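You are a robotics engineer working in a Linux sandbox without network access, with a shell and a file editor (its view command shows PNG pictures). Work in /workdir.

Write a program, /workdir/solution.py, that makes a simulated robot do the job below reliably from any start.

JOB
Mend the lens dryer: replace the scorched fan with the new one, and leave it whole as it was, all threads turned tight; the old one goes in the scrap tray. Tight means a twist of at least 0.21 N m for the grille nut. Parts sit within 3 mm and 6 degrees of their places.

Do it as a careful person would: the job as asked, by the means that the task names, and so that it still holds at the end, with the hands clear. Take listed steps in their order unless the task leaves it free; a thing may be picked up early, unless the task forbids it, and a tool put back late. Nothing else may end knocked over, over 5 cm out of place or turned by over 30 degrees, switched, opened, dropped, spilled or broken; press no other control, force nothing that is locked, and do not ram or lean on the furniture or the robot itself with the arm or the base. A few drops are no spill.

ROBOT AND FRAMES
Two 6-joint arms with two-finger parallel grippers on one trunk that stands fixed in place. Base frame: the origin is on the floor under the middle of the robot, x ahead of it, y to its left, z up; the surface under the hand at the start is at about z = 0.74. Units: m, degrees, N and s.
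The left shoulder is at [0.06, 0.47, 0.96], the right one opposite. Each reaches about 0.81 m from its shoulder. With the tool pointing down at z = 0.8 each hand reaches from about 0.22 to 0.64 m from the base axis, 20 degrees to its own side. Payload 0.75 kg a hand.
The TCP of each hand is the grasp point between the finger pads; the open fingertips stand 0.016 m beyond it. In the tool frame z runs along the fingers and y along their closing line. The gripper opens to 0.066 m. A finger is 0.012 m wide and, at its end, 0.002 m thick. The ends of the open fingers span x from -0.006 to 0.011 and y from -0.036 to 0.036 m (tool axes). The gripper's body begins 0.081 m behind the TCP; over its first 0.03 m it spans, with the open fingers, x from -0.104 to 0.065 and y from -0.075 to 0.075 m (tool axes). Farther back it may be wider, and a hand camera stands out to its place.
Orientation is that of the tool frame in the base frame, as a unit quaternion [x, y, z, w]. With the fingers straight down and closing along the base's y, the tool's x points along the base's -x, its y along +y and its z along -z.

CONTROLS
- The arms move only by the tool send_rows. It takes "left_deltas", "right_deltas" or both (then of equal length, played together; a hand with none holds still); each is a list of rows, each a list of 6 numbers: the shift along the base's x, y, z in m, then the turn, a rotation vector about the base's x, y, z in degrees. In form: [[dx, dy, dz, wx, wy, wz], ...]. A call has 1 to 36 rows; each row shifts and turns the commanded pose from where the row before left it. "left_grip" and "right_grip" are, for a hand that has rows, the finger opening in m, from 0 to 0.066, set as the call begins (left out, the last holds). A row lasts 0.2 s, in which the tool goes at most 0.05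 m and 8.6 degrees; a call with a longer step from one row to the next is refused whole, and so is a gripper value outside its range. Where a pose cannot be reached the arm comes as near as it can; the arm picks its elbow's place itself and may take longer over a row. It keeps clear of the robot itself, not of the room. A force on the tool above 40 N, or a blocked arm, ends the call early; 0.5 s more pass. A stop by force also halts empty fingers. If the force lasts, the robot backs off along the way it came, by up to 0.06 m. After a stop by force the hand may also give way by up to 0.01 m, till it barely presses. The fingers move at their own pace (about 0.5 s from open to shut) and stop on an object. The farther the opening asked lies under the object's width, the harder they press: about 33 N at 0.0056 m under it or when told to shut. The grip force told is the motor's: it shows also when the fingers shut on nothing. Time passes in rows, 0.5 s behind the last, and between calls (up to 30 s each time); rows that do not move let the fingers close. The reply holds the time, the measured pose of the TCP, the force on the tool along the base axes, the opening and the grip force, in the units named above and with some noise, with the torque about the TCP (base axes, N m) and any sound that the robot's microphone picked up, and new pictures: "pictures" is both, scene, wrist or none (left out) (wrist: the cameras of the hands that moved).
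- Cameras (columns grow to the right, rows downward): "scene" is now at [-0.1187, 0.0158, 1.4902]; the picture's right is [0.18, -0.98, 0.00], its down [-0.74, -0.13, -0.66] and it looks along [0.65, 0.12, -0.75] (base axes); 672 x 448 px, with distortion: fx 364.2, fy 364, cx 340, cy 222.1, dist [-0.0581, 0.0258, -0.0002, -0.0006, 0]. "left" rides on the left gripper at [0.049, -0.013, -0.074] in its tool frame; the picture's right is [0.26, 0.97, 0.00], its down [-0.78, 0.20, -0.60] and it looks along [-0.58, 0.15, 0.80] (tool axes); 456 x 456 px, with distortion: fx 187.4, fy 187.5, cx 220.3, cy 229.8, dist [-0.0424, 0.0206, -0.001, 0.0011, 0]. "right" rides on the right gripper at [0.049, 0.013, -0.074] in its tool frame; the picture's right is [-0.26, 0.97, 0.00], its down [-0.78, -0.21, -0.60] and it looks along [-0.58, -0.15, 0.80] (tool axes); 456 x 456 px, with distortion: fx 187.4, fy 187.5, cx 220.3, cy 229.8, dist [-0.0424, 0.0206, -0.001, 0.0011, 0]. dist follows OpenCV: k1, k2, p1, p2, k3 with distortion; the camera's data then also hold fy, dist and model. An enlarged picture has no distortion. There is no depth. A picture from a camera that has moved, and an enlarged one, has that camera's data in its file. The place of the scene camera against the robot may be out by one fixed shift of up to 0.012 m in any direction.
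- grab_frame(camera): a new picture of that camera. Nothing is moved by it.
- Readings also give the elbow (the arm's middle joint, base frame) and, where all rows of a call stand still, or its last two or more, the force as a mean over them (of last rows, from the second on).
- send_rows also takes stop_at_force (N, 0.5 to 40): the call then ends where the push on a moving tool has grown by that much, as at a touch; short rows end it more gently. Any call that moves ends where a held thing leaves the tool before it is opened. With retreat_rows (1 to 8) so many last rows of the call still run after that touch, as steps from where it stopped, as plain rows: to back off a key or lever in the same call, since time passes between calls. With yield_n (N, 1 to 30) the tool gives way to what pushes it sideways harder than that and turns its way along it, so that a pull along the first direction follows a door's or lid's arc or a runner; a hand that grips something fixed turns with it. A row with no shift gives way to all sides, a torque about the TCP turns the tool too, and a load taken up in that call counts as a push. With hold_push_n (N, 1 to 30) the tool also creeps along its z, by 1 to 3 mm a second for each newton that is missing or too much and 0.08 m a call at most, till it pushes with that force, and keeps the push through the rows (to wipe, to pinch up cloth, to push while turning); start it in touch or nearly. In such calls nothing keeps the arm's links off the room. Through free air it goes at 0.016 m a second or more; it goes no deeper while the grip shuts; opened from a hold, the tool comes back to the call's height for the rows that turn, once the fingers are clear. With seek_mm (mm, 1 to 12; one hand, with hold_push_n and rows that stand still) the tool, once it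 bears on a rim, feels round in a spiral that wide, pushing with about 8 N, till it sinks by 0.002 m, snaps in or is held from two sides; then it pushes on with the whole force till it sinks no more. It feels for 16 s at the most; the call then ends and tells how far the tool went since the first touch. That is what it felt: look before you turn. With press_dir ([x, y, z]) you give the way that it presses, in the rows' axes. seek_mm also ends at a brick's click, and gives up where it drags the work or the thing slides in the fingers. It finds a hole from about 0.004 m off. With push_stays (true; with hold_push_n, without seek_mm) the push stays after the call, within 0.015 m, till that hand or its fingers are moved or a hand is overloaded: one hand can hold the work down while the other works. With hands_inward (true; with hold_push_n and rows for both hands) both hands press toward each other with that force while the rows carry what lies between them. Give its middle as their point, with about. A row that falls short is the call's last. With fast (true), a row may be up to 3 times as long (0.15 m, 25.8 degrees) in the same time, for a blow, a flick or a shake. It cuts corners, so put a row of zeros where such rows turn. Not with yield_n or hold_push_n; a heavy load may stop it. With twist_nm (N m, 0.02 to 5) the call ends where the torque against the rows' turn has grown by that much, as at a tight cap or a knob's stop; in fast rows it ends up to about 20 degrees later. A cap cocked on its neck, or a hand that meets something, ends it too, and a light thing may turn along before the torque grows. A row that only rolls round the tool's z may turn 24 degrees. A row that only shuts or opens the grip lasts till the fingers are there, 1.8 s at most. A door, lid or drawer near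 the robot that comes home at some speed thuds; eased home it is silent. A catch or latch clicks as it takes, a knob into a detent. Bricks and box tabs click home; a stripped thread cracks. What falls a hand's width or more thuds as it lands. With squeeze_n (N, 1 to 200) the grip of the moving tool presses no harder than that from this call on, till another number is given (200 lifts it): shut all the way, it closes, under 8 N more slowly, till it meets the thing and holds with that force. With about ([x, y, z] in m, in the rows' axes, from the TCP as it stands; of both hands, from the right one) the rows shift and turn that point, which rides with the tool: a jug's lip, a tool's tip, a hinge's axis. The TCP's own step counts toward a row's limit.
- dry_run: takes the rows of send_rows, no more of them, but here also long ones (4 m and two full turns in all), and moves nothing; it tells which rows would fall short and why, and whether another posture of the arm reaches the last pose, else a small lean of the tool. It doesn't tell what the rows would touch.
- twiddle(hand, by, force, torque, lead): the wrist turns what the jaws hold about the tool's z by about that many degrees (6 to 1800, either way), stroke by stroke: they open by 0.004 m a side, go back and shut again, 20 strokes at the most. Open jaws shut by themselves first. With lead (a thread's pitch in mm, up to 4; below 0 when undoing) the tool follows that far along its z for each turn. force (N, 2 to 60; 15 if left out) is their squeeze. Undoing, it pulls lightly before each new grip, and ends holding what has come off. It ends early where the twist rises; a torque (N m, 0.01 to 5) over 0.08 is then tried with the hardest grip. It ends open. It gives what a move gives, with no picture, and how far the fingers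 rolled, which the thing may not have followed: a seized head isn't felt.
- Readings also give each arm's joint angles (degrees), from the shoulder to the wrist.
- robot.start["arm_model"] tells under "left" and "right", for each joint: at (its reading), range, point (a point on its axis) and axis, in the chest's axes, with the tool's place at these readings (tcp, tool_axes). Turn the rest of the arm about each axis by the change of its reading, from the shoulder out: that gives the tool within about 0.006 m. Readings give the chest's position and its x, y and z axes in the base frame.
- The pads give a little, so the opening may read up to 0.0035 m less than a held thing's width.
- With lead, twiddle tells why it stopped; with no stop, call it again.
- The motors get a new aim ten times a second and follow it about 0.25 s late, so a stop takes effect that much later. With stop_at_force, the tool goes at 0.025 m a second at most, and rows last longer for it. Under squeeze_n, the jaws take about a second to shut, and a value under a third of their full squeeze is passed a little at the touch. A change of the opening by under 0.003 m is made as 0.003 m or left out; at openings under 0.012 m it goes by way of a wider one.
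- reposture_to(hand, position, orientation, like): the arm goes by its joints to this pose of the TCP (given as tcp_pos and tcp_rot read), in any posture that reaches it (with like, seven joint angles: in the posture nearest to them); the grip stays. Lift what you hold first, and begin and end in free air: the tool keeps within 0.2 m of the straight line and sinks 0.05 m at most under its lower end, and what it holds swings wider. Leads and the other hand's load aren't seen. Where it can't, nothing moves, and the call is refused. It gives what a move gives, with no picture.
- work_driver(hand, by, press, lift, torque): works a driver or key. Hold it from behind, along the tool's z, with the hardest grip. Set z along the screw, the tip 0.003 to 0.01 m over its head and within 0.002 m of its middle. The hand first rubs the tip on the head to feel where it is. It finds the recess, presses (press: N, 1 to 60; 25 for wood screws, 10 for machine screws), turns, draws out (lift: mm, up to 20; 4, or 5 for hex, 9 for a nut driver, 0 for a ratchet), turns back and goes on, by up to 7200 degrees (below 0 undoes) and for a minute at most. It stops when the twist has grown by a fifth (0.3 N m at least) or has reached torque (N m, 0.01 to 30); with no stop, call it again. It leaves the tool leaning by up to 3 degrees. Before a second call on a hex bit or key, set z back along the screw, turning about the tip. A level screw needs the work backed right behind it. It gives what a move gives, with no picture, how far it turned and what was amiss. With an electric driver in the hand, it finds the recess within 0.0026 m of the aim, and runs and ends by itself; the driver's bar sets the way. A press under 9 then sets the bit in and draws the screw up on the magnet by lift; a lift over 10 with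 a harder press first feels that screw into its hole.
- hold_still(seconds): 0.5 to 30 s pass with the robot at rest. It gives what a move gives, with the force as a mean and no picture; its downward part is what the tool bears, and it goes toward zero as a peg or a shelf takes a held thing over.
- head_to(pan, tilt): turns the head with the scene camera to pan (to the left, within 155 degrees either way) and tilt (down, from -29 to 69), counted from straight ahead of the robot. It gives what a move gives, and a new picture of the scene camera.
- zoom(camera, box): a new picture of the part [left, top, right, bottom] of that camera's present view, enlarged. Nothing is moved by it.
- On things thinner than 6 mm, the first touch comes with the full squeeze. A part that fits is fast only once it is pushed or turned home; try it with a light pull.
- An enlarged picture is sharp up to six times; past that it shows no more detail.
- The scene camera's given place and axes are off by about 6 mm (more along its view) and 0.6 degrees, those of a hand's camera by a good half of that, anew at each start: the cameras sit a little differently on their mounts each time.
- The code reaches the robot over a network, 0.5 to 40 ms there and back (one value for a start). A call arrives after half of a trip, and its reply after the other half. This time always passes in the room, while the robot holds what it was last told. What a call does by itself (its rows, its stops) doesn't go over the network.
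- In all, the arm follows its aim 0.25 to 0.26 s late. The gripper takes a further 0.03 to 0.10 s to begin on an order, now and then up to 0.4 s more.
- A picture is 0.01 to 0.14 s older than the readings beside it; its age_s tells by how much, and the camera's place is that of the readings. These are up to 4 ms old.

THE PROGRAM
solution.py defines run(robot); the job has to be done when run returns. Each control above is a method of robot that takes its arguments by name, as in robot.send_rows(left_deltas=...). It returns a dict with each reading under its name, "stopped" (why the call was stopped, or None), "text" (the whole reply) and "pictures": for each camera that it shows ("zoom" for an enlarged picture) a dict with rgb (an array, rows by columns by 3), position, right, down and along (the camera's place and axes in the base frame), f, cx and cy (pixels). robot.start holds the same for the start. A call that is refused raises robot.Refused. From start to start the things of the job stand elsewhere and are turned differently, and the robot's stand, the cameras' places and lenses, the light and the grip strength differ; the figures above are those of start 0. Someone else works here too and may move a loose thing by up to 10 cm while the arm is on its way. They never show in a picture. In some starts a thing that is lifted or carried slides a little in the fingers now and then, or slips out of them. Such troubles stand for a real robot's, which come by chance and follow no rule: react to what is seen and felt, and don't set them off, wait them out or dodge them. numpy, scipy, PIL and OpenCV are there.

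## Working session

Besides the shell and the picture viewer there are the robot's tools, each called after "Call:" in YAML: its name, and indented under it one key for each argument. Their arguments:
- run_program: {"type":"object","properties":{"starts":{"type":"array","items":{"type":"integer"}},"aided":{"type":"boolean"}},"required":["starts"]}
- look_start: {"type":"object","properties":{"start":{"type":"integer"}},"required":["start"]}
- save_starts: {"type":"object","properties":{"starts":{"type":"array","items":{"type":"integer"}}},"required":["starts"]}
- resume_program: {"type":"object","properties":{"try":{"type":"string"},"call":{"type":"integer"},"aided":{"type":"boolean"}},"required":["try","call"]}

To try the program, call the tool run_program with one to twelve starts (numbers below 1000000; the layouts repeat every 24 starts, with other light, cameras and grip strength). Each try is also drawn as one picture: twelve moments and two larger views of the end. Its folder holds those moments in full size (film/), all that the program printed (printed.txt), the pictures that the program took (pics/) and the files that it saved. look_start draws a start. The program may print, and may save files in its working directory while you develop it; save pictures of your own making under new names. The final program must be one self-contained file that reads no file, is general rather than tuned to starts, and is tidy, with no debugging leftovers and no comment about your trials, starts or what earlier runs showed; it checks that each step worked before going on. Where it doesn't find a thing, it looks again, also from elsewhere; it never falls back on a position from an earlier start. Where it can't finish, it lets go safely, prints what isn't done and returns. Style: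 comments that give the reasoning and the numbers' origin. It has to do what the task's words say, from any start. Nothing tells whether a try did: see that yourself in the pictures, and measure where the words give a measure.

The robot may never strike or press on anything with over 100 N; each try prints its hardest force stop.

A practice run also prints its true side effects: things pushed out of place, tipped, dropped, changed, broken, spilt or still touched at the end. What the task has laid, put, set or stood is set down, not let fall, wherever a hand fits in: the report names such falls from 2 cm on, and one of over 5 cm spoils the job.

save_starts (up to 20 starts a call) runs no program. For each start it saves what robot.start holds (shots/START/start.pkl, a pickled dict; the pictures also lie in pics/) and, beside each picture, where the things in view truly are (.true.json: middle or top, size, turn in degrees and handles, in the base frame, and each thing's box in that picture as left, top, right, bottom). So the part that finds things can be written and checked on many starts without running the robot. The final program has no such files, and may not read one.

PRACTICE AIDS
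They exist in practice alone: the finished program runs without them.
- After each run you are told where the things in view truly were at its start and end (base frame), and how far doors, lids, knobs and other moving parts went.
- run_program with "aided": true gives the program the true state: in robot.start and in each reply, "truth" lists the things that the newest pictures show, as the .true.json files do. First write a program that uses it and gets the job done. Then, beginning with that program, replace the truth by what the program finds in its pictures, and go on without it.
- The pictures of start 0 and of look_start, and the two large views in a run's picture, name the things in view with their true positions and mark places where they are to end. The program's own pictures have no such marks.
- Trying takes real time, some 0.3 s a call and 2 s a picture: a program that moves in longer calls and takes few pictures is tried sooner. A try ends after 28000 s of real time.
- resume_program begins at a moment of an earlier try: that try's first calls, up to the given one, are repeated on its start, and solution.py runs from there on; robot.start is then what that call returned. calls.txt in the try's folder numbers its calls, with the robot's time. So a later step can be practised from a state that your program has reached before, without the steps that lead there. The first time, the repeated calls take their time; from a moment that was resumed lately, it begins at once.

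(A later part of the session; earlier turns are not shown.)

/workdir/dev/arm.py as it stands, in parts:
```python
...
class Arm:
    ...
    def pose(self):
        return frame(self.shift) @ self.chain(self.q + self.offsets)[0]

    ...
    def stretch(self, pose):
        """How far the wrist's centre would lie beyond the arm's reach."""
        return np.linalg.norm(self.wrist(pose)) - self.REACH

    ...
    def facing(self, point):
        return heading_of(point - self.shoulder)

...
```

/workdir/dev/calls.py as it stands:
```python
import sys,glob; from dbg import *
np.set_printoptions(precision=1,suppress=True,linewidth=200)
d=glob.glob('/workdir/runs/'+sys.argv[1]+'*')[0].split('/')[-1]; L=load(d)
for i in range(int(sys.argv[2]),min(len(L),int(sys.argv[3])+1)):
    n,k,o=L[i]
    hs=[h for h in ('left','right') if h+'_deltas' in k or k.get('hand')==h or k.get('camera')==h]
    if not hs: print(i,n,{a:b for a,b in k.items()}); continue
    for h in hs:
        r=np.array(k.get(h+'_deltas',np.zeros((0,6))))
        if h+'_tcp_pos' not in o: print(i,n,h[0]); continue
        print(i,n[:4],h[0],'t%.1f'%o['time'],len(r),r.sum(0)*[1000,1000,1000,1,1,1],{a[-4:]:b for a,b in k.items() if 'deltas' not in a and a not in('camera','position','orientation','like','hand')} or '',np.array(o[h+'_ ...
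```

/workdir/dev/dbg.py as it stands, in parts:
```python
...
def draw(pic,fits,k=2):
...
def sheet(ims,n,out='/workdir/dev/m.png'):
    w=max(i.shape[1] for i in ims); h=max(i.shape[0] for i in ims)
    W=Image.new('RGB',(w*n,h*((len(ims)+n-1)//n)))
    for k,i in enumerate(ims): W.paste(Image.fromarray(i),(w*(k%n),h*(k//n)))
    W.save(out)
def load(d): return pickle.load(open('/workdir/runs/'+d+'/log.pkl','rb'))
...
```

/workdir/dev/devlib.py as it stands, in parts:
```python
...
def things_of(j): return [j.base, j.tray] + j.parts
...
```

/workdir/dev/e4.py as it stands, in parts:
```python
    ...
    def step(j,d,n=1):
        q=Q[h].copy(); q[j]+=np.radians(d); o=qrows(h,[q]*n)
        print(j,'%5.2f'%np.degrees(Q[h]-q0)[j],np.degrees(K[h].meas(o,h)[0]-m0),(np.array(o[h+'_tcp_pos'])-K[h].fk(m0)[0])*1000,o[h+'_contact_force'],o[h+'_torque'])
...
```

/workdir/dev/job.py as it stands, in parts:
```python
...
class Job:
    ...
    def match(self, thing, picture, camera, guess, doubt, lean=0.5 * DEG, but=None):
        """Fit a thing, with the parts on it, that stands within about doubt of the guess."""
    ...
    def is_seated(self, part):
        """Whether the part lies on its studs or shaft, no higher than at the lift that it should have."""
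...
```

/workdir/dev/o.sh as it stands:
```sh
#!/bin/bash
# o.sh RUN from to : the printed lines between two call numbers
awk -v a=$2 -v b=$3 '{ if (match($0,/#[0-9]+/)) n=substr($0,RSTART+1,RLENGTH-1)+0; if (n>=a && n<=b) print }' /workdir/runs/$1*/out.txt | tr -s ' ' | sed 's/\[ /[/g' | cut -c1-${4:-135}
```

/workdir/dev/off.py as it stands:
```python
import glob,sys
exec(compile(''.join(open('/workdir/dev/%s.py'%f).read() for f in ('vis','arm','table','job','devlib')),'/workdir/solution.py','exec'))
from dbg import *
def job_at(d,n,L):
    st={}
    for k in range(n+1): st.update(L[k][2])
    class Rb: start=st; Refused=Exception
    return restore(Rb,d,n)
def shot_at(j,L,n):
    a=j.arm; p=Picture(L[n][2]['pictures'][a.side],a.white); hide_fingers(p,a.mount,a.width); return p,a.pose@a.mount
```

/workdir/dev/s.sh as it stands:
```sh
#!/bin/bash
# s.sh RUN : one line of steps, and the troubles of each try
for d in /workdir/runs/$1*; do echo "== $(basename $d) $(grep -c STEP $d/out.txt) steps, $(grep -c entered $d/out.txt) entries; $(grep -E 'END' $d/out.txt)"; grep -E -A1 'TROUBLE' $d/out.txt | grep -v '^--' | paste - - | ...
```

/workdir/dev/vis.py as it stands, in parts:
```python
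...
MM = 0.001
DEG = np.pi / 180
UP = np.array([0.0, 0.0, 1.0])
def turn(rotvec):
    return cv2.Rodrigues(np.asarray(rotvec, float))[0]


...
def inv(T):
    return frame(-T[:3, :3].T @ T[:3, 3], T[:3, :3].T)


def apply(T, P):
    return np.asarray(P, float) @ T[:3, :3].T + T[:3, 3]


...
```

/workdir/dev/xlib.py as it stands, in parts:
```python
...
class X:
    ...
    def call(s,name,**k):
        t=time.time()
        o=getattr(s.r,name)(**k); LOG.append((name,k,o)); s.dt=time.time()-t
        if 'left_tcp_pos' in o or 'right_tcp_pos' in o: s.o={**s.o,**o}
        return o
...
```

Call:
run_program:
  starts: [64,75,55,72]

```text
start 64: the program ran to its end; ended at 950 s after 692 calls; force stops 0; side effects: none; picture: runs/037_start64/film.png
truly, at the start (base frame, m): dryer base middle [0.392, 0.02, 0.795], turned -31.0 degrees; new fan middle [0.449, -0.188, 0.752], turned -114.0 degrees; fan shroud middle [0.392, 0.019, 0.794], turned -31.0 degrees; heater plate middle [0.392, 0.019, 0.815], turned -31.0 degrees; top grille middle [0.392, 0.019, 0.83], turned -31.0 degrees; grille nut middle [0.341, 0.05, 0.845], turned -31.0 degrees; grille nut middle [0.444, -0.011, 0.845], turned -31.0 degrees; scrap top [0.497, 0.34, 0.744], turned -90.0 degrees; scrap tray middle [0.497, 0.34, 0.752], turned -90.0 degrees; leaflet middle [0.694, -0.146, 0.873], turned -87.0 degrees
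truly, at the end (base frame, m): dryer base middle [0.382, 0.051, 0.795], turned -27.0 degrees; fan shroud middle [0.383, 0.05, 0.794], turned -28.0 degrees; heater plate middle [0.382, 0.051, 0.815], turned -28.0 degrees; top grille middle [0.382, 0.051, 0.83], turned -28.0 degrees; grille nut middle [0.329, 0.078, 0.845], turned -167.0 degrees; grille nut middle [0.436, 0.023, 0.845], turned -174.0 degrees; scorched fan middle [0.498, 0.341, 0.756], turned 13.0 degrees; scrap top [0.497, 0.34, 0.744], turned -90.0 degrees; yellow show sunglasses left temple middle [0.37, -0.671, 0.767], turned to -0.0 degrees (shut 88.0, open 0.0); scrap tray middle [0.497, 0.34, 0.752], turned -90.0 degrees; show sunglasses middle [0.297, -0.74, 0.762], turned -90.0 degrees; yellow show sunglasses right temple middle [0.373, -0.809, 0.767], turned to 0.0 degrees (shut 88.0, open 0.0); sign holder middle [0.517, -0.74, 0.749], turned -90.0 degrees; teal show sunglasses left temple middle [0.32, -0.846, 0.766], turned to -0.0 degrees (shut 88.0, open 0.0)
truly, parts that move: yellow show sunglasses left temple turns from 88 (shut) to 0 (open) degrees: -0 at the start, -0 to -0 on the way, -0 at the end; yellow show sunglasses right temple turns from 88 (shut) to 0 (open) degrees: 0 at the start, 0 to 0 on the way, 0 at the end; teal show sunglasses left temple turns from 88 (shut) to 0 (open) degrees: -0 at the start, -0 to -0 on the way, -0 at the end

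start 75: the program ran to its end; ended at 958 s after 689 calls; force stops 0; side effects: none; picture: runs/037_start75/film.png
truly, at the start (base frame, m): dryer base middle [0.422, -0.058, 0.795], turned -60.0 degrees; new fan middle [0.311, -0.232, 0.752], turned 2.0 degrees; fan shroud middle [0.422, -0.058, 0.794], turned -60.0 degrees; heater plate middle [0.422, -0.058, 0.815], turned -60.0 degrees; top grille middle [0.422, -0.058, 0.83], turned -60.0 degrees; grille nut middle [0.392, -0.006, 0.845], turned -60.0 degrees; grille nut middle [0.453, -0.11, 0.845], turned -60.0 degrees; scrap top [0.547, 0.34, 0.744], turned -90.0 degrees; scrap tray middle [0.547, 0.34, 0.752], turned -90.0 degrees
truly, at the end (base frame, m): dryer base middle [0.406, -0.06, 0.795], turned -60.0 degrees; fan shroud middle [0.406, -0.06, 0.794], turned -60.0 degrees; heater plate middle [0.406, -0.06, 0.815], turned -60.0 degrees; top grille middle [0.406, -0.06, 0.83], turned -60.0 degrees; grille nut middle [0.376, -0.008, 0.845], turned 132.0 degrees; grille nut middle [0.436, -0.112, 0.845], turned 147.0 degrees; scorched fan middle [0.546, 0.342, 0.756], turned -35.0 degrees; scrap top [0.547, 0.34, 0.744], turned -90.0 degrees; yellow show sunglasses left temple middle [0.42, -0.671, 0.767], turned to -0.0 degrees (shut 88.0, open 0.0); show sunglasses middle [0.347, -0.74, 0.762], turned -90.0 degrees; scrap tray middle [0.547, 0.34, 0.752], turned -90.0 degrees; yellow show sunglasses right temple middle [0.423, -0.809, 0.767], turned to 0.0 degrees (shut 88.0, open 0.0); season sign middle [0.542, -0.74, 0.767], turned -90.0 degrees; teal show sunglasses left temple middle [0.37, -0.846, 0.766], turned to -0.0 degrees (shut 88.0, open 0.0)
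truly, parts that move: yellow show sunglasses left temple turns from 88 (shut) to 0 (open) degrees: -0 at the start, -0 to -0 on the way, -0 at the end; yellow show sunglasses right temple turns from 88 (shut) to 0 (open) degrees: 0 at the start, 0 to 0 on the way, 0 at the end; teal show sunglasses left temple turns from 88 (shut) to 0 (open) degrees: -0 at the start, -0 to -0 on the way, -0 at the end

start 55: the program ran to its end; ended at 949 s after 693 calls; force stops 0; side effects: none; picture: runs/037_start55/film.png
truly, at the start (base frame, m): dryer base middle [0.423, 0.018, 0.795], turned -139.0 degrees; new fan middle [0.287, -0.202, 0.752], turned 55.0 degrees; fan shroud middle [0.423, 0.019, 0.794], turned -139.0 degrees; heater plate middle [0.423, 0.019, 0.815], turned -139.0 degrees; top grille middle [0.423, 0.019, 0.83], turned -139.0 degrees; grille nut middle [0.469, 0.057, 0.845], turned -139.0 degrees; grille nut middle [0.378, -0.021, 0.845], turned -139.0 degrees; scrap top [0.497, 0.34, 0.744], turned -90.0 degrees; leaflet middle [0.684, -0.035, 0.873], turned -81.0 degrees; scrap tray middle [0.497, 0.34, 0.752], turned -90.0 degrees
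truly, at the end (base frame, m): dryer base middle [0.417, 0.024, 0.795], turned -131.0 degrees; fan shroud middle [0.417, 0.024, 0.794], turned -131.0 degrees; heater plate middle [0.417, 0.024, 0.815], turned -131.0 degrees; top grille middle [0.417, 0.024, 0.83], turned -131.0 degrees; grille nut middle [0.457, 0.069, 0.845], turned 143.0 degrees; grille nut middle [0.378, -0.021, 0.845], turned 85.0 degrees; scorched fan middle [0.496, 0.341, 0.756], turned -44.0 degrees; scrap top [0.497, 0.34, 0.744], turned -90.0 degrees; yellow show sunglasses left temple middle [0.37, -0.671, 0.767], turned to -0.0 degrees (shut 88.0, open 0.0); scrap tray middle [0.497, 0.34, 0.752], turned -90.0 degrees; show sunglasses middle [0.297, -0.74, 0.762], turned -90.0 degrees; small mirror middle [0.542, -0.74, 0.784], turned -90.0 degrees; yellow show sunglasses right temple middle [0.373, -0.809, 0.767], turned to 0.0 degrees (shut 88.0, open 0.0); teal show sunglasses left temple middle [0.32, -0.846, 0.766], turned to -0.0 degrees (shut 88.0, open 0.0)
truly, parts that move: yellow show sunglasses left temple turns from 88 (shut) to 0 (open) degrees: -0 at the start, -0 to -0 on the way, -0 at the end; yellow show sunglasses right temple turns from 88 (shut) to 0 (open) degrees: 0 at the start, 0 to 0 on the way, 0 at the end; teal show sunglasses left temple turns from 88 (shut) to 0 (open) degrees: -0 at the start, -0 to -0 on the way, -0 at the end

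start 72: the program ran to its end; ended at 919 s after 666 calls; force stops 0; side effects: none; picture: runs/037_start72/film.png
truly, at the start (base frame, m): dryer base middle [0.358, -0.028, 0.795], turned -138.0 degrees; new fan middle [0.529, 0.003, 0.752], turned -34.0 degrees; fan shroud middle [0.358, -0.028, 0.794], turned -138.0 degrees; heater plate middle [0.358, -0.028, 0.815], turned -138.0 degrees; top grille middle [0.358, -0.028, 0.83], turned -138.0 degrees; grille nut middle [0.403, 0.012, 0.845], turned -138.0 degrees; grille nut middle [0.313, -0.068, 0.845], turned -138.0 degrees; scrap top [0.547, 0.34, 0.744], turned -90.0 degrees; leaflet middle [0.73, -0.019, 0.873], turned -79.0 degrees; scrap tray middle [0.547, 0.34, 0.752], turned -90.0 degrees
truly, at the end (base frame, m): dryer base middle [0.353, -0.014, 0.795], turned -126.0 degrees; fan shroud middle [0.353, -0.014, 0.794], turned -126.0 degrees; heater plate middle [0.353, -0.014, 0.815], turned -126.0 degrees; top grille middle [0.353, -0.014, 0.83], turned -126.0 degrees; grille nut middle [0.388, 0.034, 0.845], turned -42.0 degrees; grille nut middle [0.318, -0.063, 0.845], turned -5.0 degrees; scorched fan middle [0.546, 0.342, 0.756], turned -38.0 degrees; scrap top [0.547, 0.34, 0.744], turned -90.0 degrees; yellow show sunglasses left temple middle [0.42, -0.671, 0.767], turned to -0.0 degrees (shut 88.0, open 0.0); show sunglasses middle [0.347, -0.74, 0.762], turned -90.0 degrees; scrap tray middle [0.547, 0.34, 0.752], turned -90.0 degrees; season sign middle [0.542, -0.74, 0.767], turned -90.0 degrees; yellow show sunglasses right temple middle [0.423, -0.809, 0.767], turned to 0.0 degrees (shut 88.0, open 0.0); teal show sunglasses left temple middle [0.37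, -0.846, 0.766], turned to -0.0 degrees (shut 88.0, open 0.0); sign holder middle [0.567, -0.74, 0.749], turned -90.0 degrees
truly, parts that move: yellow show sunglasses left temple turns from 88 (shut) to 0 (open) degrees: -0 at the start, -0 to -0 on the way, -0 at the end; yellow show sunglasses right temple turns from 88 (shut) to 0 (open) degrees: 0 at the start, 0 to 0 on the way, 0 at the end; teal show sunglasses left temple turns from 88 (shut) to 0 (open) degrees: -0 at the start, -0 to -0 on the way, -0 at the end
```

```bash
cd /workdir/dev; ./s.sh 037; grep -h twists ../runs/037*/out.txt | cut -c1-260; grep -h "lift " ../runs/037_start64/out.txt
```

```text
== 037_start55 21 steps, 8 entries; #692 END t948 True
== 037_start64 24 steps, 6 entries; #691 END t949 True
#614  the second grille nut does not run down to the grille.
== 037_start72 21 steps, 7 entries; #665 END t918 True
== 037_start75 21 steps, 6 entries; #688 END t956 True
   twists [0.08, 0.1, 0.08, 0.07] [0.23, 0.27, 0.25, 0.15, -0.07, 0.07, 0.01, 0.13, 0.25, 0.31, 0.34, 0.38]  
   twists [0.05, 0.04, 0.08, 0.08] [0.31, 0.28, 0.34, 0.42]  
   twists [0.07, 0.1, 0.06, 0.1] [0.12, 0.16, 0.17, 0.18, 0.19, 0.22, 0.29, 0.29, 0.36, 0.35]  
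   twists [0.07, 0.09, 0.06, 0.05] [-0.08, -0.02, 0.13, 0.33, 0.37]  
   twists [0.08, 0.07, 0.1, 0.04] [-0.03, -0.01, 0.13, 0.15, 0.2, 0.25, 0.25, 0.17, 0.27, 0.31, 0.37]  
   twists [0.09, 0.09, 0.07, 0.07] [-0.07, -0.01, 0.18, 0.26, 0.42]  
   twists [0.08, 0.06, 0.08, 0.05] [0.18, 0.13, 0.07, 0.03, -0.03, -0.04, 0.2, 0.25, 0.25, 0.3, 0.32, 0.33, 0.34]  
   twists [0.12, 0.06, 0.05, 0.07] [0.13, 0.05, 0.01, -0.01, 0.14, 0.26, 0.27, 0.28, 0.33, 0.39]  
      lift 0.33 cant 0.0 (0.87) [-0.3 -0.1] new fan
      lift 0.62 cant 0.1 (0.94) [-0.0  0.2] fan shroud
      lift -0.68 cant -0.8 (0.95) [-0.1  0.2] heater plate
      lift -0.13 cant 0.5 (0.97) [-0.1 -0.1] top grille
      lift 1.31 cant -0.0 (0.89) [-0.4 -0.2] first grille nut
      lift 0.95 cant -0.0 (0.72) [-0.1  0.3] first grille nut
      lift 1.18 cant 0.0 (0.99) [ 0.4 -0.4] second grille nut
      lift 0.56 cant -0.0 (0.48) [-0.1  0.3] second grille nut
      lift 0.55 cant 0.0 (0.96) [0.6 0.1] second grille nut
```

View /workdir/runs/037_start64/film.png

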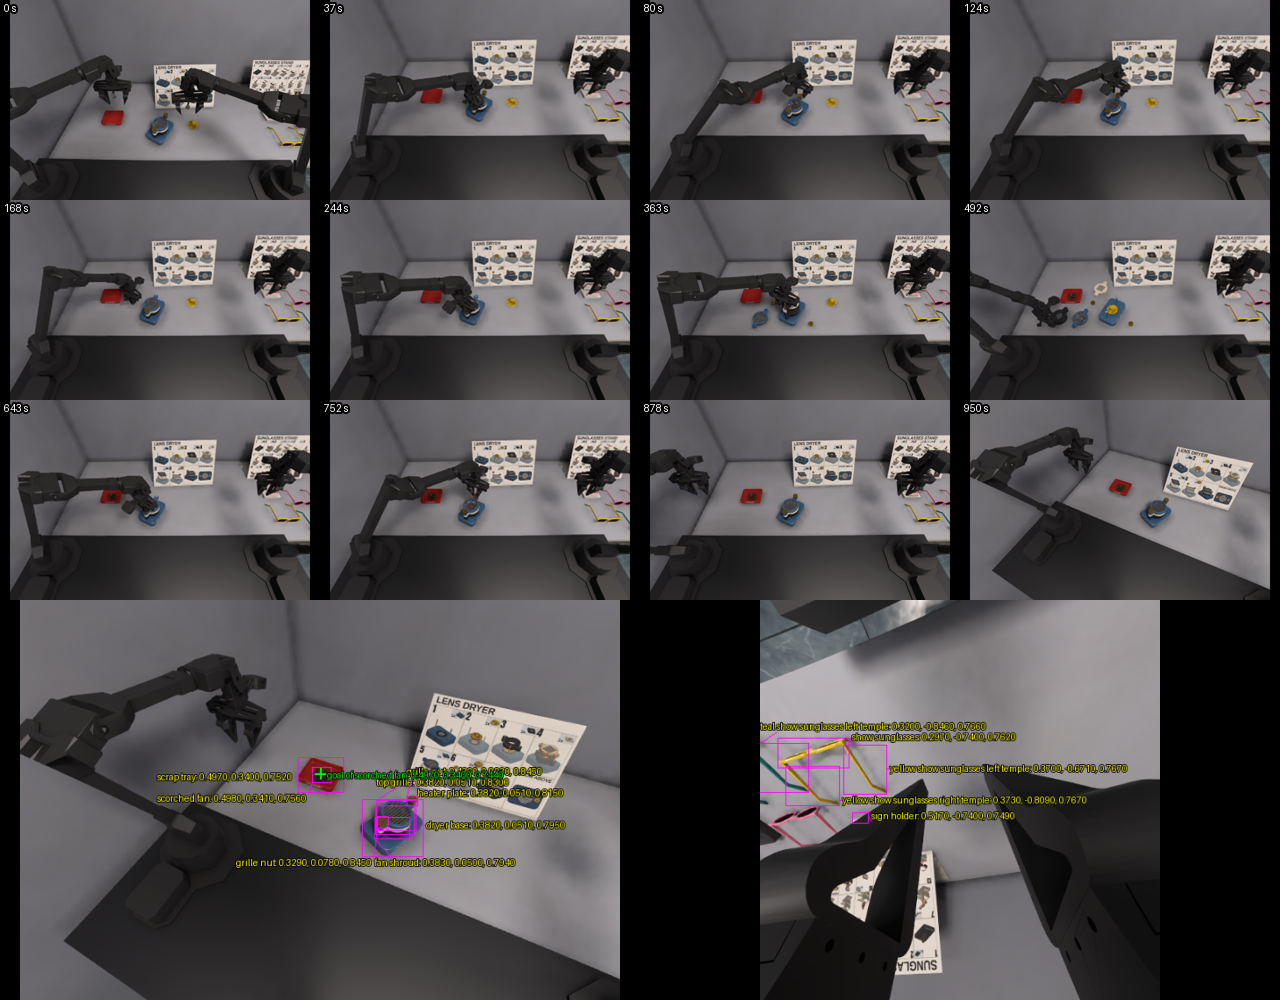

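```bash
cd /workdir/dev; cat > dr.sh <<'E'
#!/bin/bash
# dr.sh RUN : the dryer's pose at each step
for d in /workdir/runs/$1*; do echo "== $(basename $d)"; awk '/see dryer/ {p=$0; sub(/.*[0-9] \[/,"",p); match($0,/\[[^]]*\] y[-0-9.]*/); p=substr($0,RSTART,RLENGTH)} /STEP|END/ {print p, "|", $0}' $d/out.txt | tr -s ' '; done
E
chmod +x dr.sh; ./dr.sh 037_start64; ./dr.sh 037_start72 | awk 'NR%1==0' | cut -c1-75
```

```text
== 037_start64
[386.4 33.4 0.2] y-32.1 | #8 STEP bring_in_reach second grille nut t22
[350.6 39.2 -0.3] y-33.3 | #25 STEP unscrew second grille nut t46
[355.1 57.6 0.0] y-21.6 | #94 STEP put_down second grille nut t158
[355.1 57.6 0.0] y-21.6 | #105 STEP unscrew first grille nut t173
[350.9 58.7 -0.5] y-26.5 | #187 STEP put_down first grille nut t300
[350.9 58.7 -0.5] y-26.5 | #198 STEP pick_up top grille t315
[350.9 59.4 -0.8] y-26.2 | #214 STEP put_down top grille t334
[350.9 59.4 -0.8] y-26.2 | #224 STEP pick_up heater plate t347
[351.1 59.2 -0.7] y-26.5 | #239 STEP put_down heater plate t362
[351.1 59.2 -0.7] y-26.5 | #252 STEP pick_up fan shroud t378
[350.9 59.4 -0.8] y-26.3 | #269 STEP put_down fan shroud t397
[350.9 59.4 -0.8] y-26.3 | #280 STEP bring scorched fan t415
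[350.3 58.8 -0.1] y-26.5 | #304 STEP bring new fan t443
[353.4 59.1 0.3] y-26.6 | #336 STEP bring fan shroud t477
[351.0 59.4 -1.0] y-26.5 | #377 STEP bring heater plate t520
[350.8 59.6 -0.5] y-26.4 | #410 STEP bring top grille t552
[351.0 59.3 -0.5] y-26.4 | #444 STEP bring first grille nut t584
[351.2 59.4 -0.6] y-26.5 | #469 STEP screw_down first grille nut t612
[347.0 62.3 -0.6] y-28.4 | #529 STEP bring second grille nut t726
[345.8 62.1 0.4] y-28.0 | #557 STEP screw_down second grille nut t756
[347.6 64.5 -0.1] y-26.3 | #620 STEP screw_down second grille nut t877
[347.4 64.8 0.0] y-26.1 | #634 STEP tighten second grille nut t894
[347.8 64.7 0.8] y-26.4 | #660 STEP put_back dryer t917
[368.4 47.8 -0.3] y-26.6 | #671 STEP tighten first grille nut t929
[368.5 47.8 -0.1] y-26.8 | #691 END t949 True
== 037_start72
[355.3 -29.6 -0.8] y41.8 | #8 STEP unscrew second grille nut t22
[346.8 -14.6 0.3] y49.1 | #87 STEP put_down second grille nut t148
[346.8 -14.6 0.3] y49.1 | #97 STEP unscrew first grille nut t161
[346.8 -16.4 -0.0] y50.3 | #178 STEP put_down first grille nut t287
[346.8 -16.4 -0.0] y50.3 | #189 STEP pick_up top grille t300
[346.7 -16.5 0.1] y50.3 | #205 STEP put_down top grille t316
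[346.7 -16.5 0.1] y50.3 | #215 STEP pick_up heater plate t330
[346.5 -16.4 0.0] y50.4 | #228 STEP put_down heater plate t344
[346.5 -16.4 0.0] y50.4 | #239 STEP pick_up fan shroud t358
[347.1 -16.4 0.3] y50.1 | #259 STEP put_down fan shroud t379
[347.1 -16.4 0.3] y50.1 | #270 STEP bring scorched fan t396
[347.1 -16.5 0.9] y50.0 | #293 STEP bring new fan t427
[348.0 -15.4 0.3] y50.3 | #353 STEP bring fan shroud t480
[346.8 -16.8 -0.2] y50.3 | #386 STEP bring heater plate t517
[347.1 -17.1 0.2] y49.5 | #414 STEP bring top grille t544
[347.4 -16.6 0.2] y50.0 | #447 STEP bring first grille nut t576
[347.2 -16.6 -0.4] y50.1 | #470 STEP screw_down first grille nut t597
[342.1 -19.1 0.3] y51.2 | #530 STEP bring second grille nut t717
[341.0 -19.1 0.9] y52.1 | #561 STEP screw_down second grille nut t756
[342.7 -11.9 -0.3] y54.4 | #619 STEP tighten second grille nut t865
[342.2 -12.7 1.3] y53.3 | #644 STEP tighten first grille nut t888
[343.6 -12.6 0.2] y53.8 | #665 END t918 True
```

```bash
cd /workdir/dev; ./o.sh 037_start64 25 94 120; ./o.sh 037_start72 8 87 120; python3 calls.py 037_start72 12 26 | cut -c1-190
```

```text
 #25 see dryer 0.86/539 [350.6 39.2 -0.3] y-33.3 tilt [-0.0 0.2] 
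#25 STEP unscrew second grille nut t46
 #27 see dryer 0.86/514 [349.3 38.8 0.2] y-33.2 tilt [0.2 -0.1] 
 #29 see dryer 0.83/508 [349.4 38.8 0.4] y-33.3 tilt [0.3 -0.1] 
 #31 see dryer 0.81/495 [349.1 38.8 0.3] y-33.3 tilt [0.3 -0.1] 
 #34 turned l [400.9 10.6 863.6] tilt [-0.5 0.2] az 108.3 F [1.9 -1.8 2.4] Tz -0.09 w 27.8
 #37 see dryer 0.83/516 [349.9 40.5 0.3] y-32.2 tilt [0.3 -0.1] 
 #40 turned l [402.0 9.3 862.3] tilt [-0.1 -0.0] az 108.3 F [8.0 -9.3 1.8] Tz -0.08 w 26.4
 #43 see dryer 0.81/509 [350.2 41.2 0.5] y-31.4 tilt [0.3 -0.0] 
 #50 turned l [402.6 16.3 859.7] tilt [-0.6 0.7] az 108.6 F [0.8 0.2 -0.2] Tz -0.10 w 26.0
 #53 see dryer 0.83/522 [350.9 43.4 0.6] y-30.0 tilt [0.3 -0.0] 
 #58 turned l [404.0 19.9 863.3] tilt [-0.6 0.9] az 108.9 F [6.9 -6.6 4.5] Tz -0.11 w 25.8
 #61 see dryer 0.83/506 [351.2 46.2 0.4] y-27.9 tilt [0.3 -0.1] 
 #66 turned l [405.7 27.8 863.9] tilt [-1.2 1.3] az 109.5 F [6.6 -3.9 6.4] Tz -0.10 w 26.0
 #69 see dryer 0.80/499 [352.5 50.5 0.4] y-25.8 tilt [0.3 -0.1] 
 #74 turned l [408.6 36.4 864.3] tilt [-1.2 1.3] az 110.2 F [1.0 1.3 3.8] Tz -0.13 w 25.8
 #77 see dryer 0.81/500 [354.2 56.3 0.4] y-23.5 tilt [0.3 -0.1] 
 #83 turned l [411.2 37.5 866.1] tilt [0.2 0.2] az 111.0 F [7.1 -6.0 4.4] Tz -0.12 w 25.8
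 #86 see dryer 0.76/480 [355.3 58.2 0.4] y-21.9 tilt [0.4 -0.2] 
 #91 gripped l [412.1 34.5 869.9] tilt [0.8 -0.3] az -51.5 F [4.5 -4.1 0.4] Tz -0.07 w 27.0
 #92 draw l [409.8 37.3 877.4] tilt [0.0 0.4] az -51.0 F [2.5 -2.5 -3.3] Tz 0.00 w 26.0
 #93 draw l [409.3 37.8 880.6] tilt [0.0 0.5] az -51.0 F [0.3 -0.6 -4.3] Tz 0.05 w 26.0
 #94 held second grille nut 0.97/95 pad at [-0.3 -0.5 -4.5] [-0.8 -1.4 -0.0] org [0.7 -0.2 21.2] ax [0.2 -0.1]
 #94 see dryer 0.99/83 [355.1 57.6 0.0] y-21.6 tilt [0.2 -0.0] 
 #94 drawn [-3.4 1.7 21.5] tilt [-0.3 -0.5] F [0.3 -0.6 -4.3] w26.0
#94 STEP put_down second grille nut t158
find scrap tray None
find new fan (132, 1.0, array([0.1, -0.0]))
 #8 see dryer 0.95/544 [355.3 -29.6 -0.8] y41.8 tilt [1.1 -0.6] 
 offsets [0.0 0.0 0.0 -1.3 -0.1 1.0] [-14.2 6.4 0.6]
#8 STEP unscrew second grille nut t22
 #12 see dryer 0.92/464 [347.4 -26.4 0.1] y41.3 tilt [0.3 -0.5] 
 #14 see dryer 0.91/458 [347.6 -26.5 0.6] y41.3 tilt [0.1 -0.5] 
 #16 see dryer 0.86/414 [347.6 -26.4 0.8] y41.3 tilt [0.2 -0.7] 
 #21 turned l [391.5 16.2 860.3] tilt [-0.7 0.7] az 107.7 F [5.1 -7.9 3.8] Tz -0.11 w 25.9
 #24 see dryer 0.83/396 [346.2 -24.3 1.0] y41.9 tilt [0.3 -0.6] 
 #30 turned l [391.6 21.6 861.0] tilt [-1.2 0.7] az 108.3 F [4.0 -4.2 3.7] Tz -0.14 w 25.9
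 #33 see dryer 0.84/397 [347.9 -21.9 1.1] y43.9 tilt [0.3 -0.7] 
 #39 turned l [389.8 22.9 865.0] tilt [-0.6 0.8] az 107.6 F [-4.8 6.7 0.3] Tz -0.11 w 25.9
 #42 see dryer 0.87/417 [347.2 -20.1 1.0] y44.2 tilt [0.3 -0.6] 
 #48 turned l [391.2 18.7 867.2] tilt [0.4 -0.6] az 107.2 F [6.7 -9.5 3.4] Tz -0.09 w 25.9
 #51 see dryer 0.90/431 [347.1 -19.5 0.9] y44.6 tilt [0.3 -0.7] 
 #56 turned l [388.6 24.8 867.4] tilt [-0.8 0.9] az 107.9 F [2.2 -1.7 4.1] Tz -0.06 w 25.9
 #59 see dryer 0.87/418 [345.3 -16.9 1.1] y46.3 tilt [0.6 -0.8] 
 #64 turned l [387.2 32.2 867.6] tilt [-1.0 1.2] az 108.3 F [1.1 -0.9 8.3] Tz -0.11 w 25.9
 #67 see dryer 0.89/448 [346.8 -14.5 1.1] y47.9 tilt [0.4 -0.6] 
 #72 turned l [387.9 29.1 868.0] tilt [0.2 -0.0] az 107.8 F [4.1 -5.6 2.8] Tz -0.06 w 25.9
 #75 see dryer 0.91/431 [346.9 -15.4 1.4] y47.8 tilt [0.4 -0.4] 
 #83 gripped l [386.9 29.9 870.7] tilt [0.0 0.3] az -53.7 F [-1.0 1.0 0.1] Tz -0.09 w 25.9
 #84 draw l [386.0 31.0 877.0] tilt [-0.4 0.9] az -53.2 F [-0.5 0.7 -3.6] Tz -0.07 w 25.9
 #85 draw l [385.6 31.5 880.4] tilt [-0.6 1.1] az -53.2 F [0.0 0.1 -4.1] Tz -0.05 w 25.9
 #86 draw l [385.6 31.6 882.3] tilt [-0.6 1.1] az -53.2 F [0.2 -0.4 -4.6] Tz -0.04 w 25.9
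 #87 held second grille nut 0.96/91 pad at [2.4 0.0 -1.6] [-0.8 -0.7 -0.0] org [0.3 0.0 23.3] ax [0.4 -0.5]
 #87 see dryer 0.84/179 [346.8 -14.6 0.3] y49.1 tilt [0.1 -0.4] 
 #87 drawn [1.2 2.5 20.5] tilt [-0.6 -0.3] F [0.2 -0.4 -4.6] w25.9
#87 STEP put_down second grille nut t148
find scrap tray None
find new fan None
12 grab_frame l
13 send l t38.2 2 [ -0.4   1.8 -20.9   1.1   0.5   0.4]  [402.8  14.  883.1] F [-1.5, 1.5, 2.0] T [-0.07, 0.03, -0.03] w49.9 q6 -157.3 
14 grab_frame l
15 send l t39.9 5 [ -1.1  -0.3 -26.6   0.2   0.5   0. ]  [402.   14.4 857.1] F [0.6, 0.0, 2.2] T [0.14, 0.02, -0.08] w49.9 q6 -157.3 
16 grab_frame l
17 send l t40.9 2 [ 2.9 -4.   7.4 -1.  -0.7 -0. ]  [402.9  12.9 858.5] F [-8.2, 10.8, -1.1] T [-0.04, -0.09, -0.02] w49.9 q6 -157.3 
18 send l t41.9 2 [ 0.1  0.3  2.2 -0.  -0.1 -0. ]  [402.7  13.  859.6] F [-7.3, 10.1, -2.0] T [-0.07, -0.07, -0.07] w49.9 q6 -157.3 
19 send l t42.7 1 [1.2 3.3 1.5 0.1 0.1 0.3]  [402.9  12.6 858.4] F [5.9, -8.4, 1.2] T [0.09, 0.03, -0.1] w49.9 q6 -157.2 
20 send l t43.6 1 [0. 0. 0. 0. 0. 0.] {'grip': 0.0} [402.5  13.1 856.9] F [2.9, -3.9, 0.1] T [-0.11, 0.04, -0.1] w27.2 q6 -157.1 
21 send l t48.5 22 [ -0.    0.    0.9  -5.8   9.5 323.8]  [401.7  16.5 857.8] F [5.1, -7.9, 3.8] T [0.07, -0.07, -0.11] w25.9 q6 166.3 
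22 send l t49.4 1 [0. 0. 0. 0. 0. 0.] {'grip': 0.05} [403.1  14.6 857.9] F [5.7, -8.3, 0.7] T [0.08, 0.08, -0.04] w49.9 q6 166.6 
23 send l t53.3 17 [   0.     0.     0.     5.8   -9.5 -323.8]  [403.8  14.  858.5] F [4.8, -6.8, -0.4] T [0.1, -0.03, 0.02] w49.9 q6 -156.5 
24 grab_frame l
25 send l t54.4 2 [-4.   2.2  6.7 -0.1 -0.4 -0.8]  [400.2  18.3 857.6] F [9.0, -12.7, -1.5] T [0.07, 0.03, 0.08] w49.9 q6 -157.4 
26 send l t55.3 2 [ 1.5 -3.   1.7 -0.4 -0.3  0.4]  [401.   17.8 860.2] F [-0.8, 2.3, -2.1] T [0.07, -0.02, -0.07] w49.9 q6 -157.3 
```

```bash
cd /workdir/dev; cat > e21.py <<'E'
from off import *
import re
for pat in sys.argv[1:]:
  for dd in sorted(glob.glob('/workdir/runs/'+pat+'*')):
    d=dd.split('/')[-1]; L=load(d); S=pickle.load(open(dd+'/snap.pkl','rb'))
    j=job_at(d,20,L); T=things_of(j)
    def at(n):
        s=pickle.loads(S[n])
        for a,x in zip(j.arms,s['arms']): a.__dict__.update(x)
        for t,x in zip(T,s['things']): t.__dict__.update(x)
        j.arm=j.arms[s['arm']]
    rows=[]; key=None
    def flush():
        if rows:
            R=np.array(rows); print(d[4:],key,'n%d'%len(R),'stretch %.0f'%R[:,0].mean(),'e',R[:,1:3].mean(0),'tcp r,t',R[:,3:5].mean(0),'nut r,t',R[:,5:7].sum(0),'tilt r,t',R[:,7:9].mean(0), 'bias', R[:,9:].mean(0))
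        rows.clear()
    for l in open(dd+'/out.txt'):
        if 'STEP' in l or 'END' in l: flush(); step=l.split()[2]
        m=re.match(r'\s+#(\d+) turned (\w)',l)
        if not m: continue
        n=int(m[1]); key=step[:5]+m[2]
        at(n-1); a=j.arm; P0=a.pose; nut=min(j.nuts,key=lambda t:np.linalg.norm((j.base.pose@t.seat-P0)[:2,3])); N0=j.base.pose@nut.seat
        e=apply(inv(P0),apply(N0,UP*10*MM)); B=turn(-UP*a.facing(P0[:3,3])); bias=a.bias[:3]/DEG
        at(n+1); P1=a.pose
        k=next(k for k in range(n,len(L)) if L[k][0]=='grab_frame'); at(k+1); N1=j.base.pose@nut.seat
        rows.append(np.r_[a.stretch(P0)/MM,e[:2]/MM,(B@(P1-P0)[:3,3])[:2]/MM,(B@(N1-N0)[:3,3])[:2]/MM,(B@P0[:3,2])[:2]/DEG,bias])
E
python3 e21.py 037 030
```

```text
start55 unscrl n7 stretch -19 e [ 0.6 -0.7] tcp r,t [-0.9  1.6] nut r,t [-8.3  4.4] tilt r,t [ 0.3 -0.2] bias [ 0.0  0.1 -1.4]
start55 unscrr n7 stretch -37 e [ 1.2 -0.1] tcp r,t [-0.0  0.6] nut r,t [-1.3 -0.2] tilt r,t [-0.0 -0.1] bias [ 0.1 -0.2 -0.0]
start55 screwr n7 stretch -40 e [1.5 0.3] tcp r,t [ 0.3 -0.6] nut r,t [-4.0  0.6] tilt r,t [-0.1  0.1] bias [-0.1 -0.6 -0.4]
start55 screwl n8 stretch -29 e [0.2 0.4] tcp r,t [-0.4 -0.1] nut r,t [-6.5  1.3] tilt r,t [ 0.2 -0.2] bias [ 0.4  0.3 -1.2]
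start64 unscrl n7 stretch -18 e [1.9 0.2] tcp r,t [-2.8  5.2] nut r,t [-16.4  27.4] tilt r,t [0.0 0.0] bias [ 0.0 -0.3 -0.4]
start64 unscrl n7 stretch -132 e [1.6 0.6] tcp r,t [-0.2  0.2] nut r,t [-6.0 -0.2] tilt r,t [-0.1  0.1] bias [ 0.0 -0.7 -0.3]
start64 screwl n7 stretch -137 e [ 0.8 -0.2] tcp r,t [-0.3  0.0] nut r,t [-4.8  0.5] tilt r,t [-0.1  0.0] bias [-0.2 -1.1 -1.1]
start64 screwl n7 stretch -34 e [1.0 0.3] tcp r,t [0.6 0.2] nut r,t [-2.6  4.9] tilt r,t [-0.1  0.1] bias [-0.1 -0.0  0.1]
start64 screwl n1 stretch -35 e [-0.6  0.6] tcp r,t [-0.5 -0.9] nut r,t [-0.8 -0.1] tilt r,t [ 0.3 -0.1] bias [0.0 0.0 0.0]
start72 unscrl n7 stretch -30 e [1.1 0.4] tcp r,t [-2.1  1.4] nut r,t [-16.2   5.5] tilt r,t [ 0.0 -0.0] bias [-0.1  0.0 -0.5]
start72 unscrr n7 stretch -111 e [ 1.3 -0.1] tcp r,t [0.1 0.6] nut r,t [-2.4 -0.3] tilt r,t [-0.0 -0.1] bias [ 0.1 -0.1 -0.0]
start72 screwr n8 stretch -112 e [1.3 0.4] tcp r,t [-0.2 -1.1] nut r,t [-4.5  1.5] tilt r,t [-0.4  0.2] bias [ 0.1 -0.7 -0.1]
start72 screwl n7 stretch -44 e [1.2 0.4] tcp r,t [-0.4 -0.2] nut r,t [-7.7  4.4] tilt r,t [-0.2  0.2] bias [-0.0  0.0 -1.3]
start75 unscrl n7 stretch -17 e [ 1.9 -0.0] tcp r,t [-1.2  0.6] nut r,t [-12.3  -1.6] tilt r,t [-0.1 -0.1] bias [ 0.1  0.0 -1.0]
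start75 unscrr n7 stretch -60 e [0.7 0.1] tcp r,t [-0.4  0.1] nut r,t [-7.4 -0.6] tilt r,t [-0.0 -0.1] bias [ 0.0  0.0 -0.2]
start75 screwr n7 stretch -67 e [ 1.0 -0.0] tcp r,t [-1.4 -0.7] nut r,t [-13.8  -0.8] tilt r,t [0.0 0.0] bias [-0.1 -0.9 -0.2]
start75 screwr n7 stretch -29 e [ 0.9 -0.1] tcp r,t [-0.8  0.6] nut r,t [-9.1  7.2] tilt r,t [-0.1  0.1] bias [0.0 0.0 0.3]
start26 unscrr n7 stretch -89 e [1.1 0.3] tcp r,t [-0.2  0.2] nut r,t [-5.8 -0.0] tilt r,t [-0.1  0.0] bias [-0.0 -0.1 -0.1]
start26 unscrl n7 stretch -89 e [ 0.7 -0.2] tcp r,t [-0.8  0.6] nut r,t [-6.9  0.2] tilt r,t [ 0.1 -0.0] bias [-0.1 -0.1 -0.3]
start48 unscrl n7 stretch -25 e [ 1.5 -0.1] tcp r,t [-1.0  1.2] nut r,t [-12.6   1.9] tilt r,t [-0.0 -0.0] bias [-0.0 -0.2 -0.3]
start48 unscrr n7 stretch -112 e [0.9 0.3] tcp r,t [-0.1  0.1] nut r,t [-0.9 -0.6] tilt r,t [-0.1  0.0] bias [ 0.1 -0.1 -0.0]
start48 screwr n7 stretch -113 e [ 1.1 -0.1] tcp r,t [ 0.2 -0.6] nut r,t [-3.4  1.1] tilt r,t [-0.3  0.2] bias [-0.1 -1.0 -0.1]
start48 screwl n7 stretch -39 e [0.0 0.7] tcp r,t [-1.2 -0.3] nut r,t [-8.1  1.0] tilt r,t [ 0.2 -0.1] bias [-0.2 -0.1 -0.5]
```

```bash
cd /workdir/dev; cat > v3.py <<'E'
from off import *
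# v3.py RUN part call...: redraw the is_seated fit
d=glob.glob('/workdir/runs/'+sys.argv[1]+'*')[0].split('/')[-1]; L=load(d); ims=[]
for n in map(int,sys.argv[3:]):
    j=job_at(d,n,L); p,cam=shot_at(j,L,n); part=eval('j.'+sys.argv[2]); j.arm.shot=lambda:(p,cam)
    fs=[]; f0=fit
    def fit(*a,**k): fs.append(f0(*a,**k)); return fs[-1]
    print(j.is_seated(part)); fit=f0
    c=fs[-1].edges.uv.mean(0).astype(int)*4; im=draw(p,fs[-1:],4); ims.append(im[max(c[1]-200,0):c[1]+200,max(c[0]-200,0):c[0]+200])
sheet(ims,min(3,len(ims)))
E
python3 v3.py 037_start64 'nuts[1]' 614 634; cat ev.py; grep -h "^find" ../runs/037*/out.txt | awk '{print $2,$3,($4=="None"||$5=="None")?"None":"ok"}' | sort | uniq -c
```

```text
   #-1 see dryer 0.85/289 [347.6  64.5  -0.1] y-26.3 tilt [0.2 0.1] 
      lift 0.56 cant -0.0 (0.48) [-0.1  0.3] second grille nut
False
from off import *
import re,collections
# ev.py RUN...: shares of all logged looks with the present code
R=collections.defaultdict(list)
for a in sys.argv[1:]:
  for d in sorted(glob.glob('/workdir/runs/'+a+'*')):
    d=d.split('/')[-1]; L=load(d); S=pickle.load(open('/workdir/runs/%s/snap.pkl'%d,'rb')); j=job_at(d,8,L); T=things_of(j); st={}; k=0
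    for line in open('/workdir/runs/%s/out.txt'%d):
        m=re.match(r'\s+#(\d+) (see|held) ([a-z ]+) (\d\.\d\d)/',line)
        if not m: continue
        n=int(m[1]); s=pickle.loads(S[n])
        for arm,x in zip(j.arms,s['arms']): arm.__dict__.update(x)
        for t,x in zip(T,s['things']): t.__dict__.update(x)
        j.__dict__.update(s['rest']); j.arm=j.arms[s['arm']]; j.held=None if s['held'] is None else T[s['held']]
        if not j.arm.calibrated: continue
        p,cam=shot_at(j,L,n); th=[t for t in T if t.name==m[3]][0]
        if m[2]=='held': f=fit(p,[(th.solids,np.eye(4))],inv(j.arm.mount)@j.hold,[2*MM]*3+[2*DEG]*3,j.bodies([th],cam),12,apply(inv(j.hold),PAD))
        else: f=j.match(th,p,cam,th.pose,25*MM,(0.4 if th is j.base else 1)*DEG)
        R[m[2],m[3].split()[-1] if 'fan' not in m[3] else m[3]].append((round(float(f.share),2),d[-2:]+':%d'%n))
for k,v in sorted(R.items()): v.sort(); print(k,len(v),'median',v[len(v)//2][0],v[:4])
      1 dryer (541, ok
      1 dryer (573, ok
      1 dryer (584, ok
      1 dryer (648, ok
      1 dryer (682, ok
     13 first grille ok
      4 heater plate None
      1 new fan None
     23 new fan ok
     10 scrap tray None
     14 scrap tray ok
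      1 second grille None
     14 second grille ok
      8 top grille okTraceback (most recent call last):
  File "/workdir/dev/v3.py", line 9, in <module>
    c=fs[-1].edges.uv.mean(0).astype(int)*4; im=draw(p,fs[-1:],4); ims.append(im[max(c[1]-200,0):c[1]+200,max(c[0]-200,0):c[0]+200])
      ~~^^^^
IndexError: list index out of range
```

View /workdir/dev/m.png

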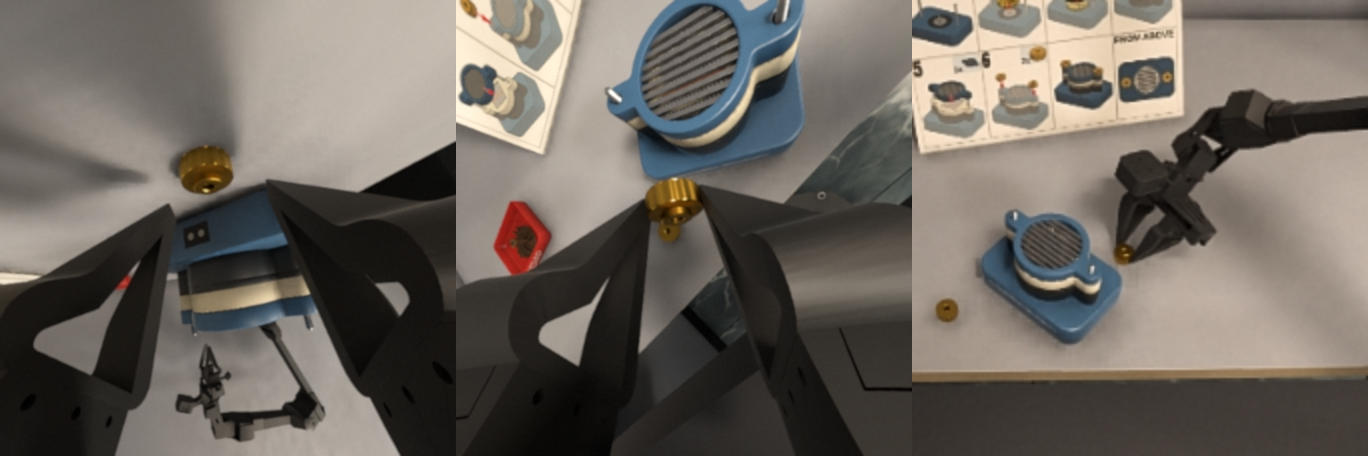

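```bash
cd /workdir/dev; python3 v3.py 037_start64 'nuts[1]' 614; grep -h "^find" ../runs/037_start64/out.txt | cut -c1-80; grep -h "lift " ../runs/037*/out.txt ../runs/030*/out.txt | awk '{print $5,$NF}' | sort | head -8;  for t in "see dryer" "see top" "see heater" "see fan" "see new" "see scor" "see scrap" "see first" "see second" "held top" "held heater" "held fan" "held new" "held scor" "held first" "held second"; do echo -n "$t: "; grep -h "$t" ../runs/037*/out.txt | grep -oE "[01]\.[0-9][0-9]/[0-9]+" | sort | head -4 | tr '\n' ' '; echo; done
```

```text
   #-1 see dryer 0.85/289 [347.6  64.5  -0.1] y-26.3 tilt [0.2 0.1] 
      lift 0.56 cant -0.0 (0.48) [-0.1  0.3] second grille nut
False
find dryer (584, 0.88, array([378.3,  17.6]))
find scrap tray (152, 0.79, array([480.3, 332.1]))
find new fan (132, 1.0, array([ 437.7, -189.4]))
find scrap tray None
find new fan (132, 1.0, array([ 0.1, -0.0]))
find scrap tray None
find new fan (132, 1.0, array([-0.2,  0.1]))
find second grille nut None
find scrap tray None
find new fan (132, 1.0, array([ 0.1, -0.1]))
find first grille nut (141, 0.84, array([1.1, 2.9]))
find second grille nut (138, 0.83, array([-0.2, -3.6]))
find scrap tray None
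find new fan (132, 1.0, array([-0.0, -0.1]))
find top grille (250, 1.0, array([ 3.2, -2.8]))
find first grille nut (141, 0.84, array([-0.0, -0.1]))
find second grille nut (149, 0.9, array([-0.2, -0.1]))
find scrap tray None
find new fan (132, 1.0, array([-0.1,  0.2]))
find heater plate None
find top grille (251, 1.0, array([-0.1,  0.0]))
find first grille nut (141, 0.85, array([0.1, 0.0]))
find second grille nut (142, 0.86, array([0.0, 0.0]))
find dryer (573, 0.87, array([0.9, 1.1]))
(0.48) nut
(0.72) nut
(0.78) fan
(0.79) fan
(0.82) nut
(0.84) nut
(0.86) fan
(0.86) nut
see dryer: 0.76/480 0.78/345 0.79/364 0.80/244 
see top: 0.86/150 0.86/189 0.89/138 0.92/164 
see heater: 0.81/135 0.82/135 0.84/141 0.84/173 
see fan: 0.58/121 0.59/120 0.71/111 0.73/122 
see new: 0.80/90 0.87/100 0.87/101 0.89/93 
see scor: 0.95/126 0.96/119 0.97/118 0.99/123 
see scrap: 0.98/92 0.99/108 1.00/100 1.00/93 
see first: 0.91/138 0.92/140 0.92/151 0.94/152 
see second: 0.94/154 0.95/144 0.97/147 0.97/148 
held top: 0.66/44 0.91/60 0.91/60 0.91/61 
held heater: 0.70/56 0.76/62 0.79/61 0.80/61 
held fan: 0.64/41 0.64/44 0.65/41 0.67/41 
held new: 0.79/72 0.80/78 0.81/76 0.81/78 
held scor: 0.88/84 0.90/78 0.92/83 0.93/76 
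held first: 0.80/82 0.81/80 0.81/80 0.83/82 
held second: 0.88/78 0.90/86 0.90/92 0.91/88 Traceback (most recent call last):
  File "/workdir/dev/v3.py", line 9, in <module>
    c=fs[-1].edges.uv.mean(0).astype(int)*4; im=draw(p,fs[-1:],4); ims.append(im[max(c[1]-200,0):c[1]+200,max(c[0]-200,0):c[0]+200])
      ~~^^^^
IndexError: list index out of range
```

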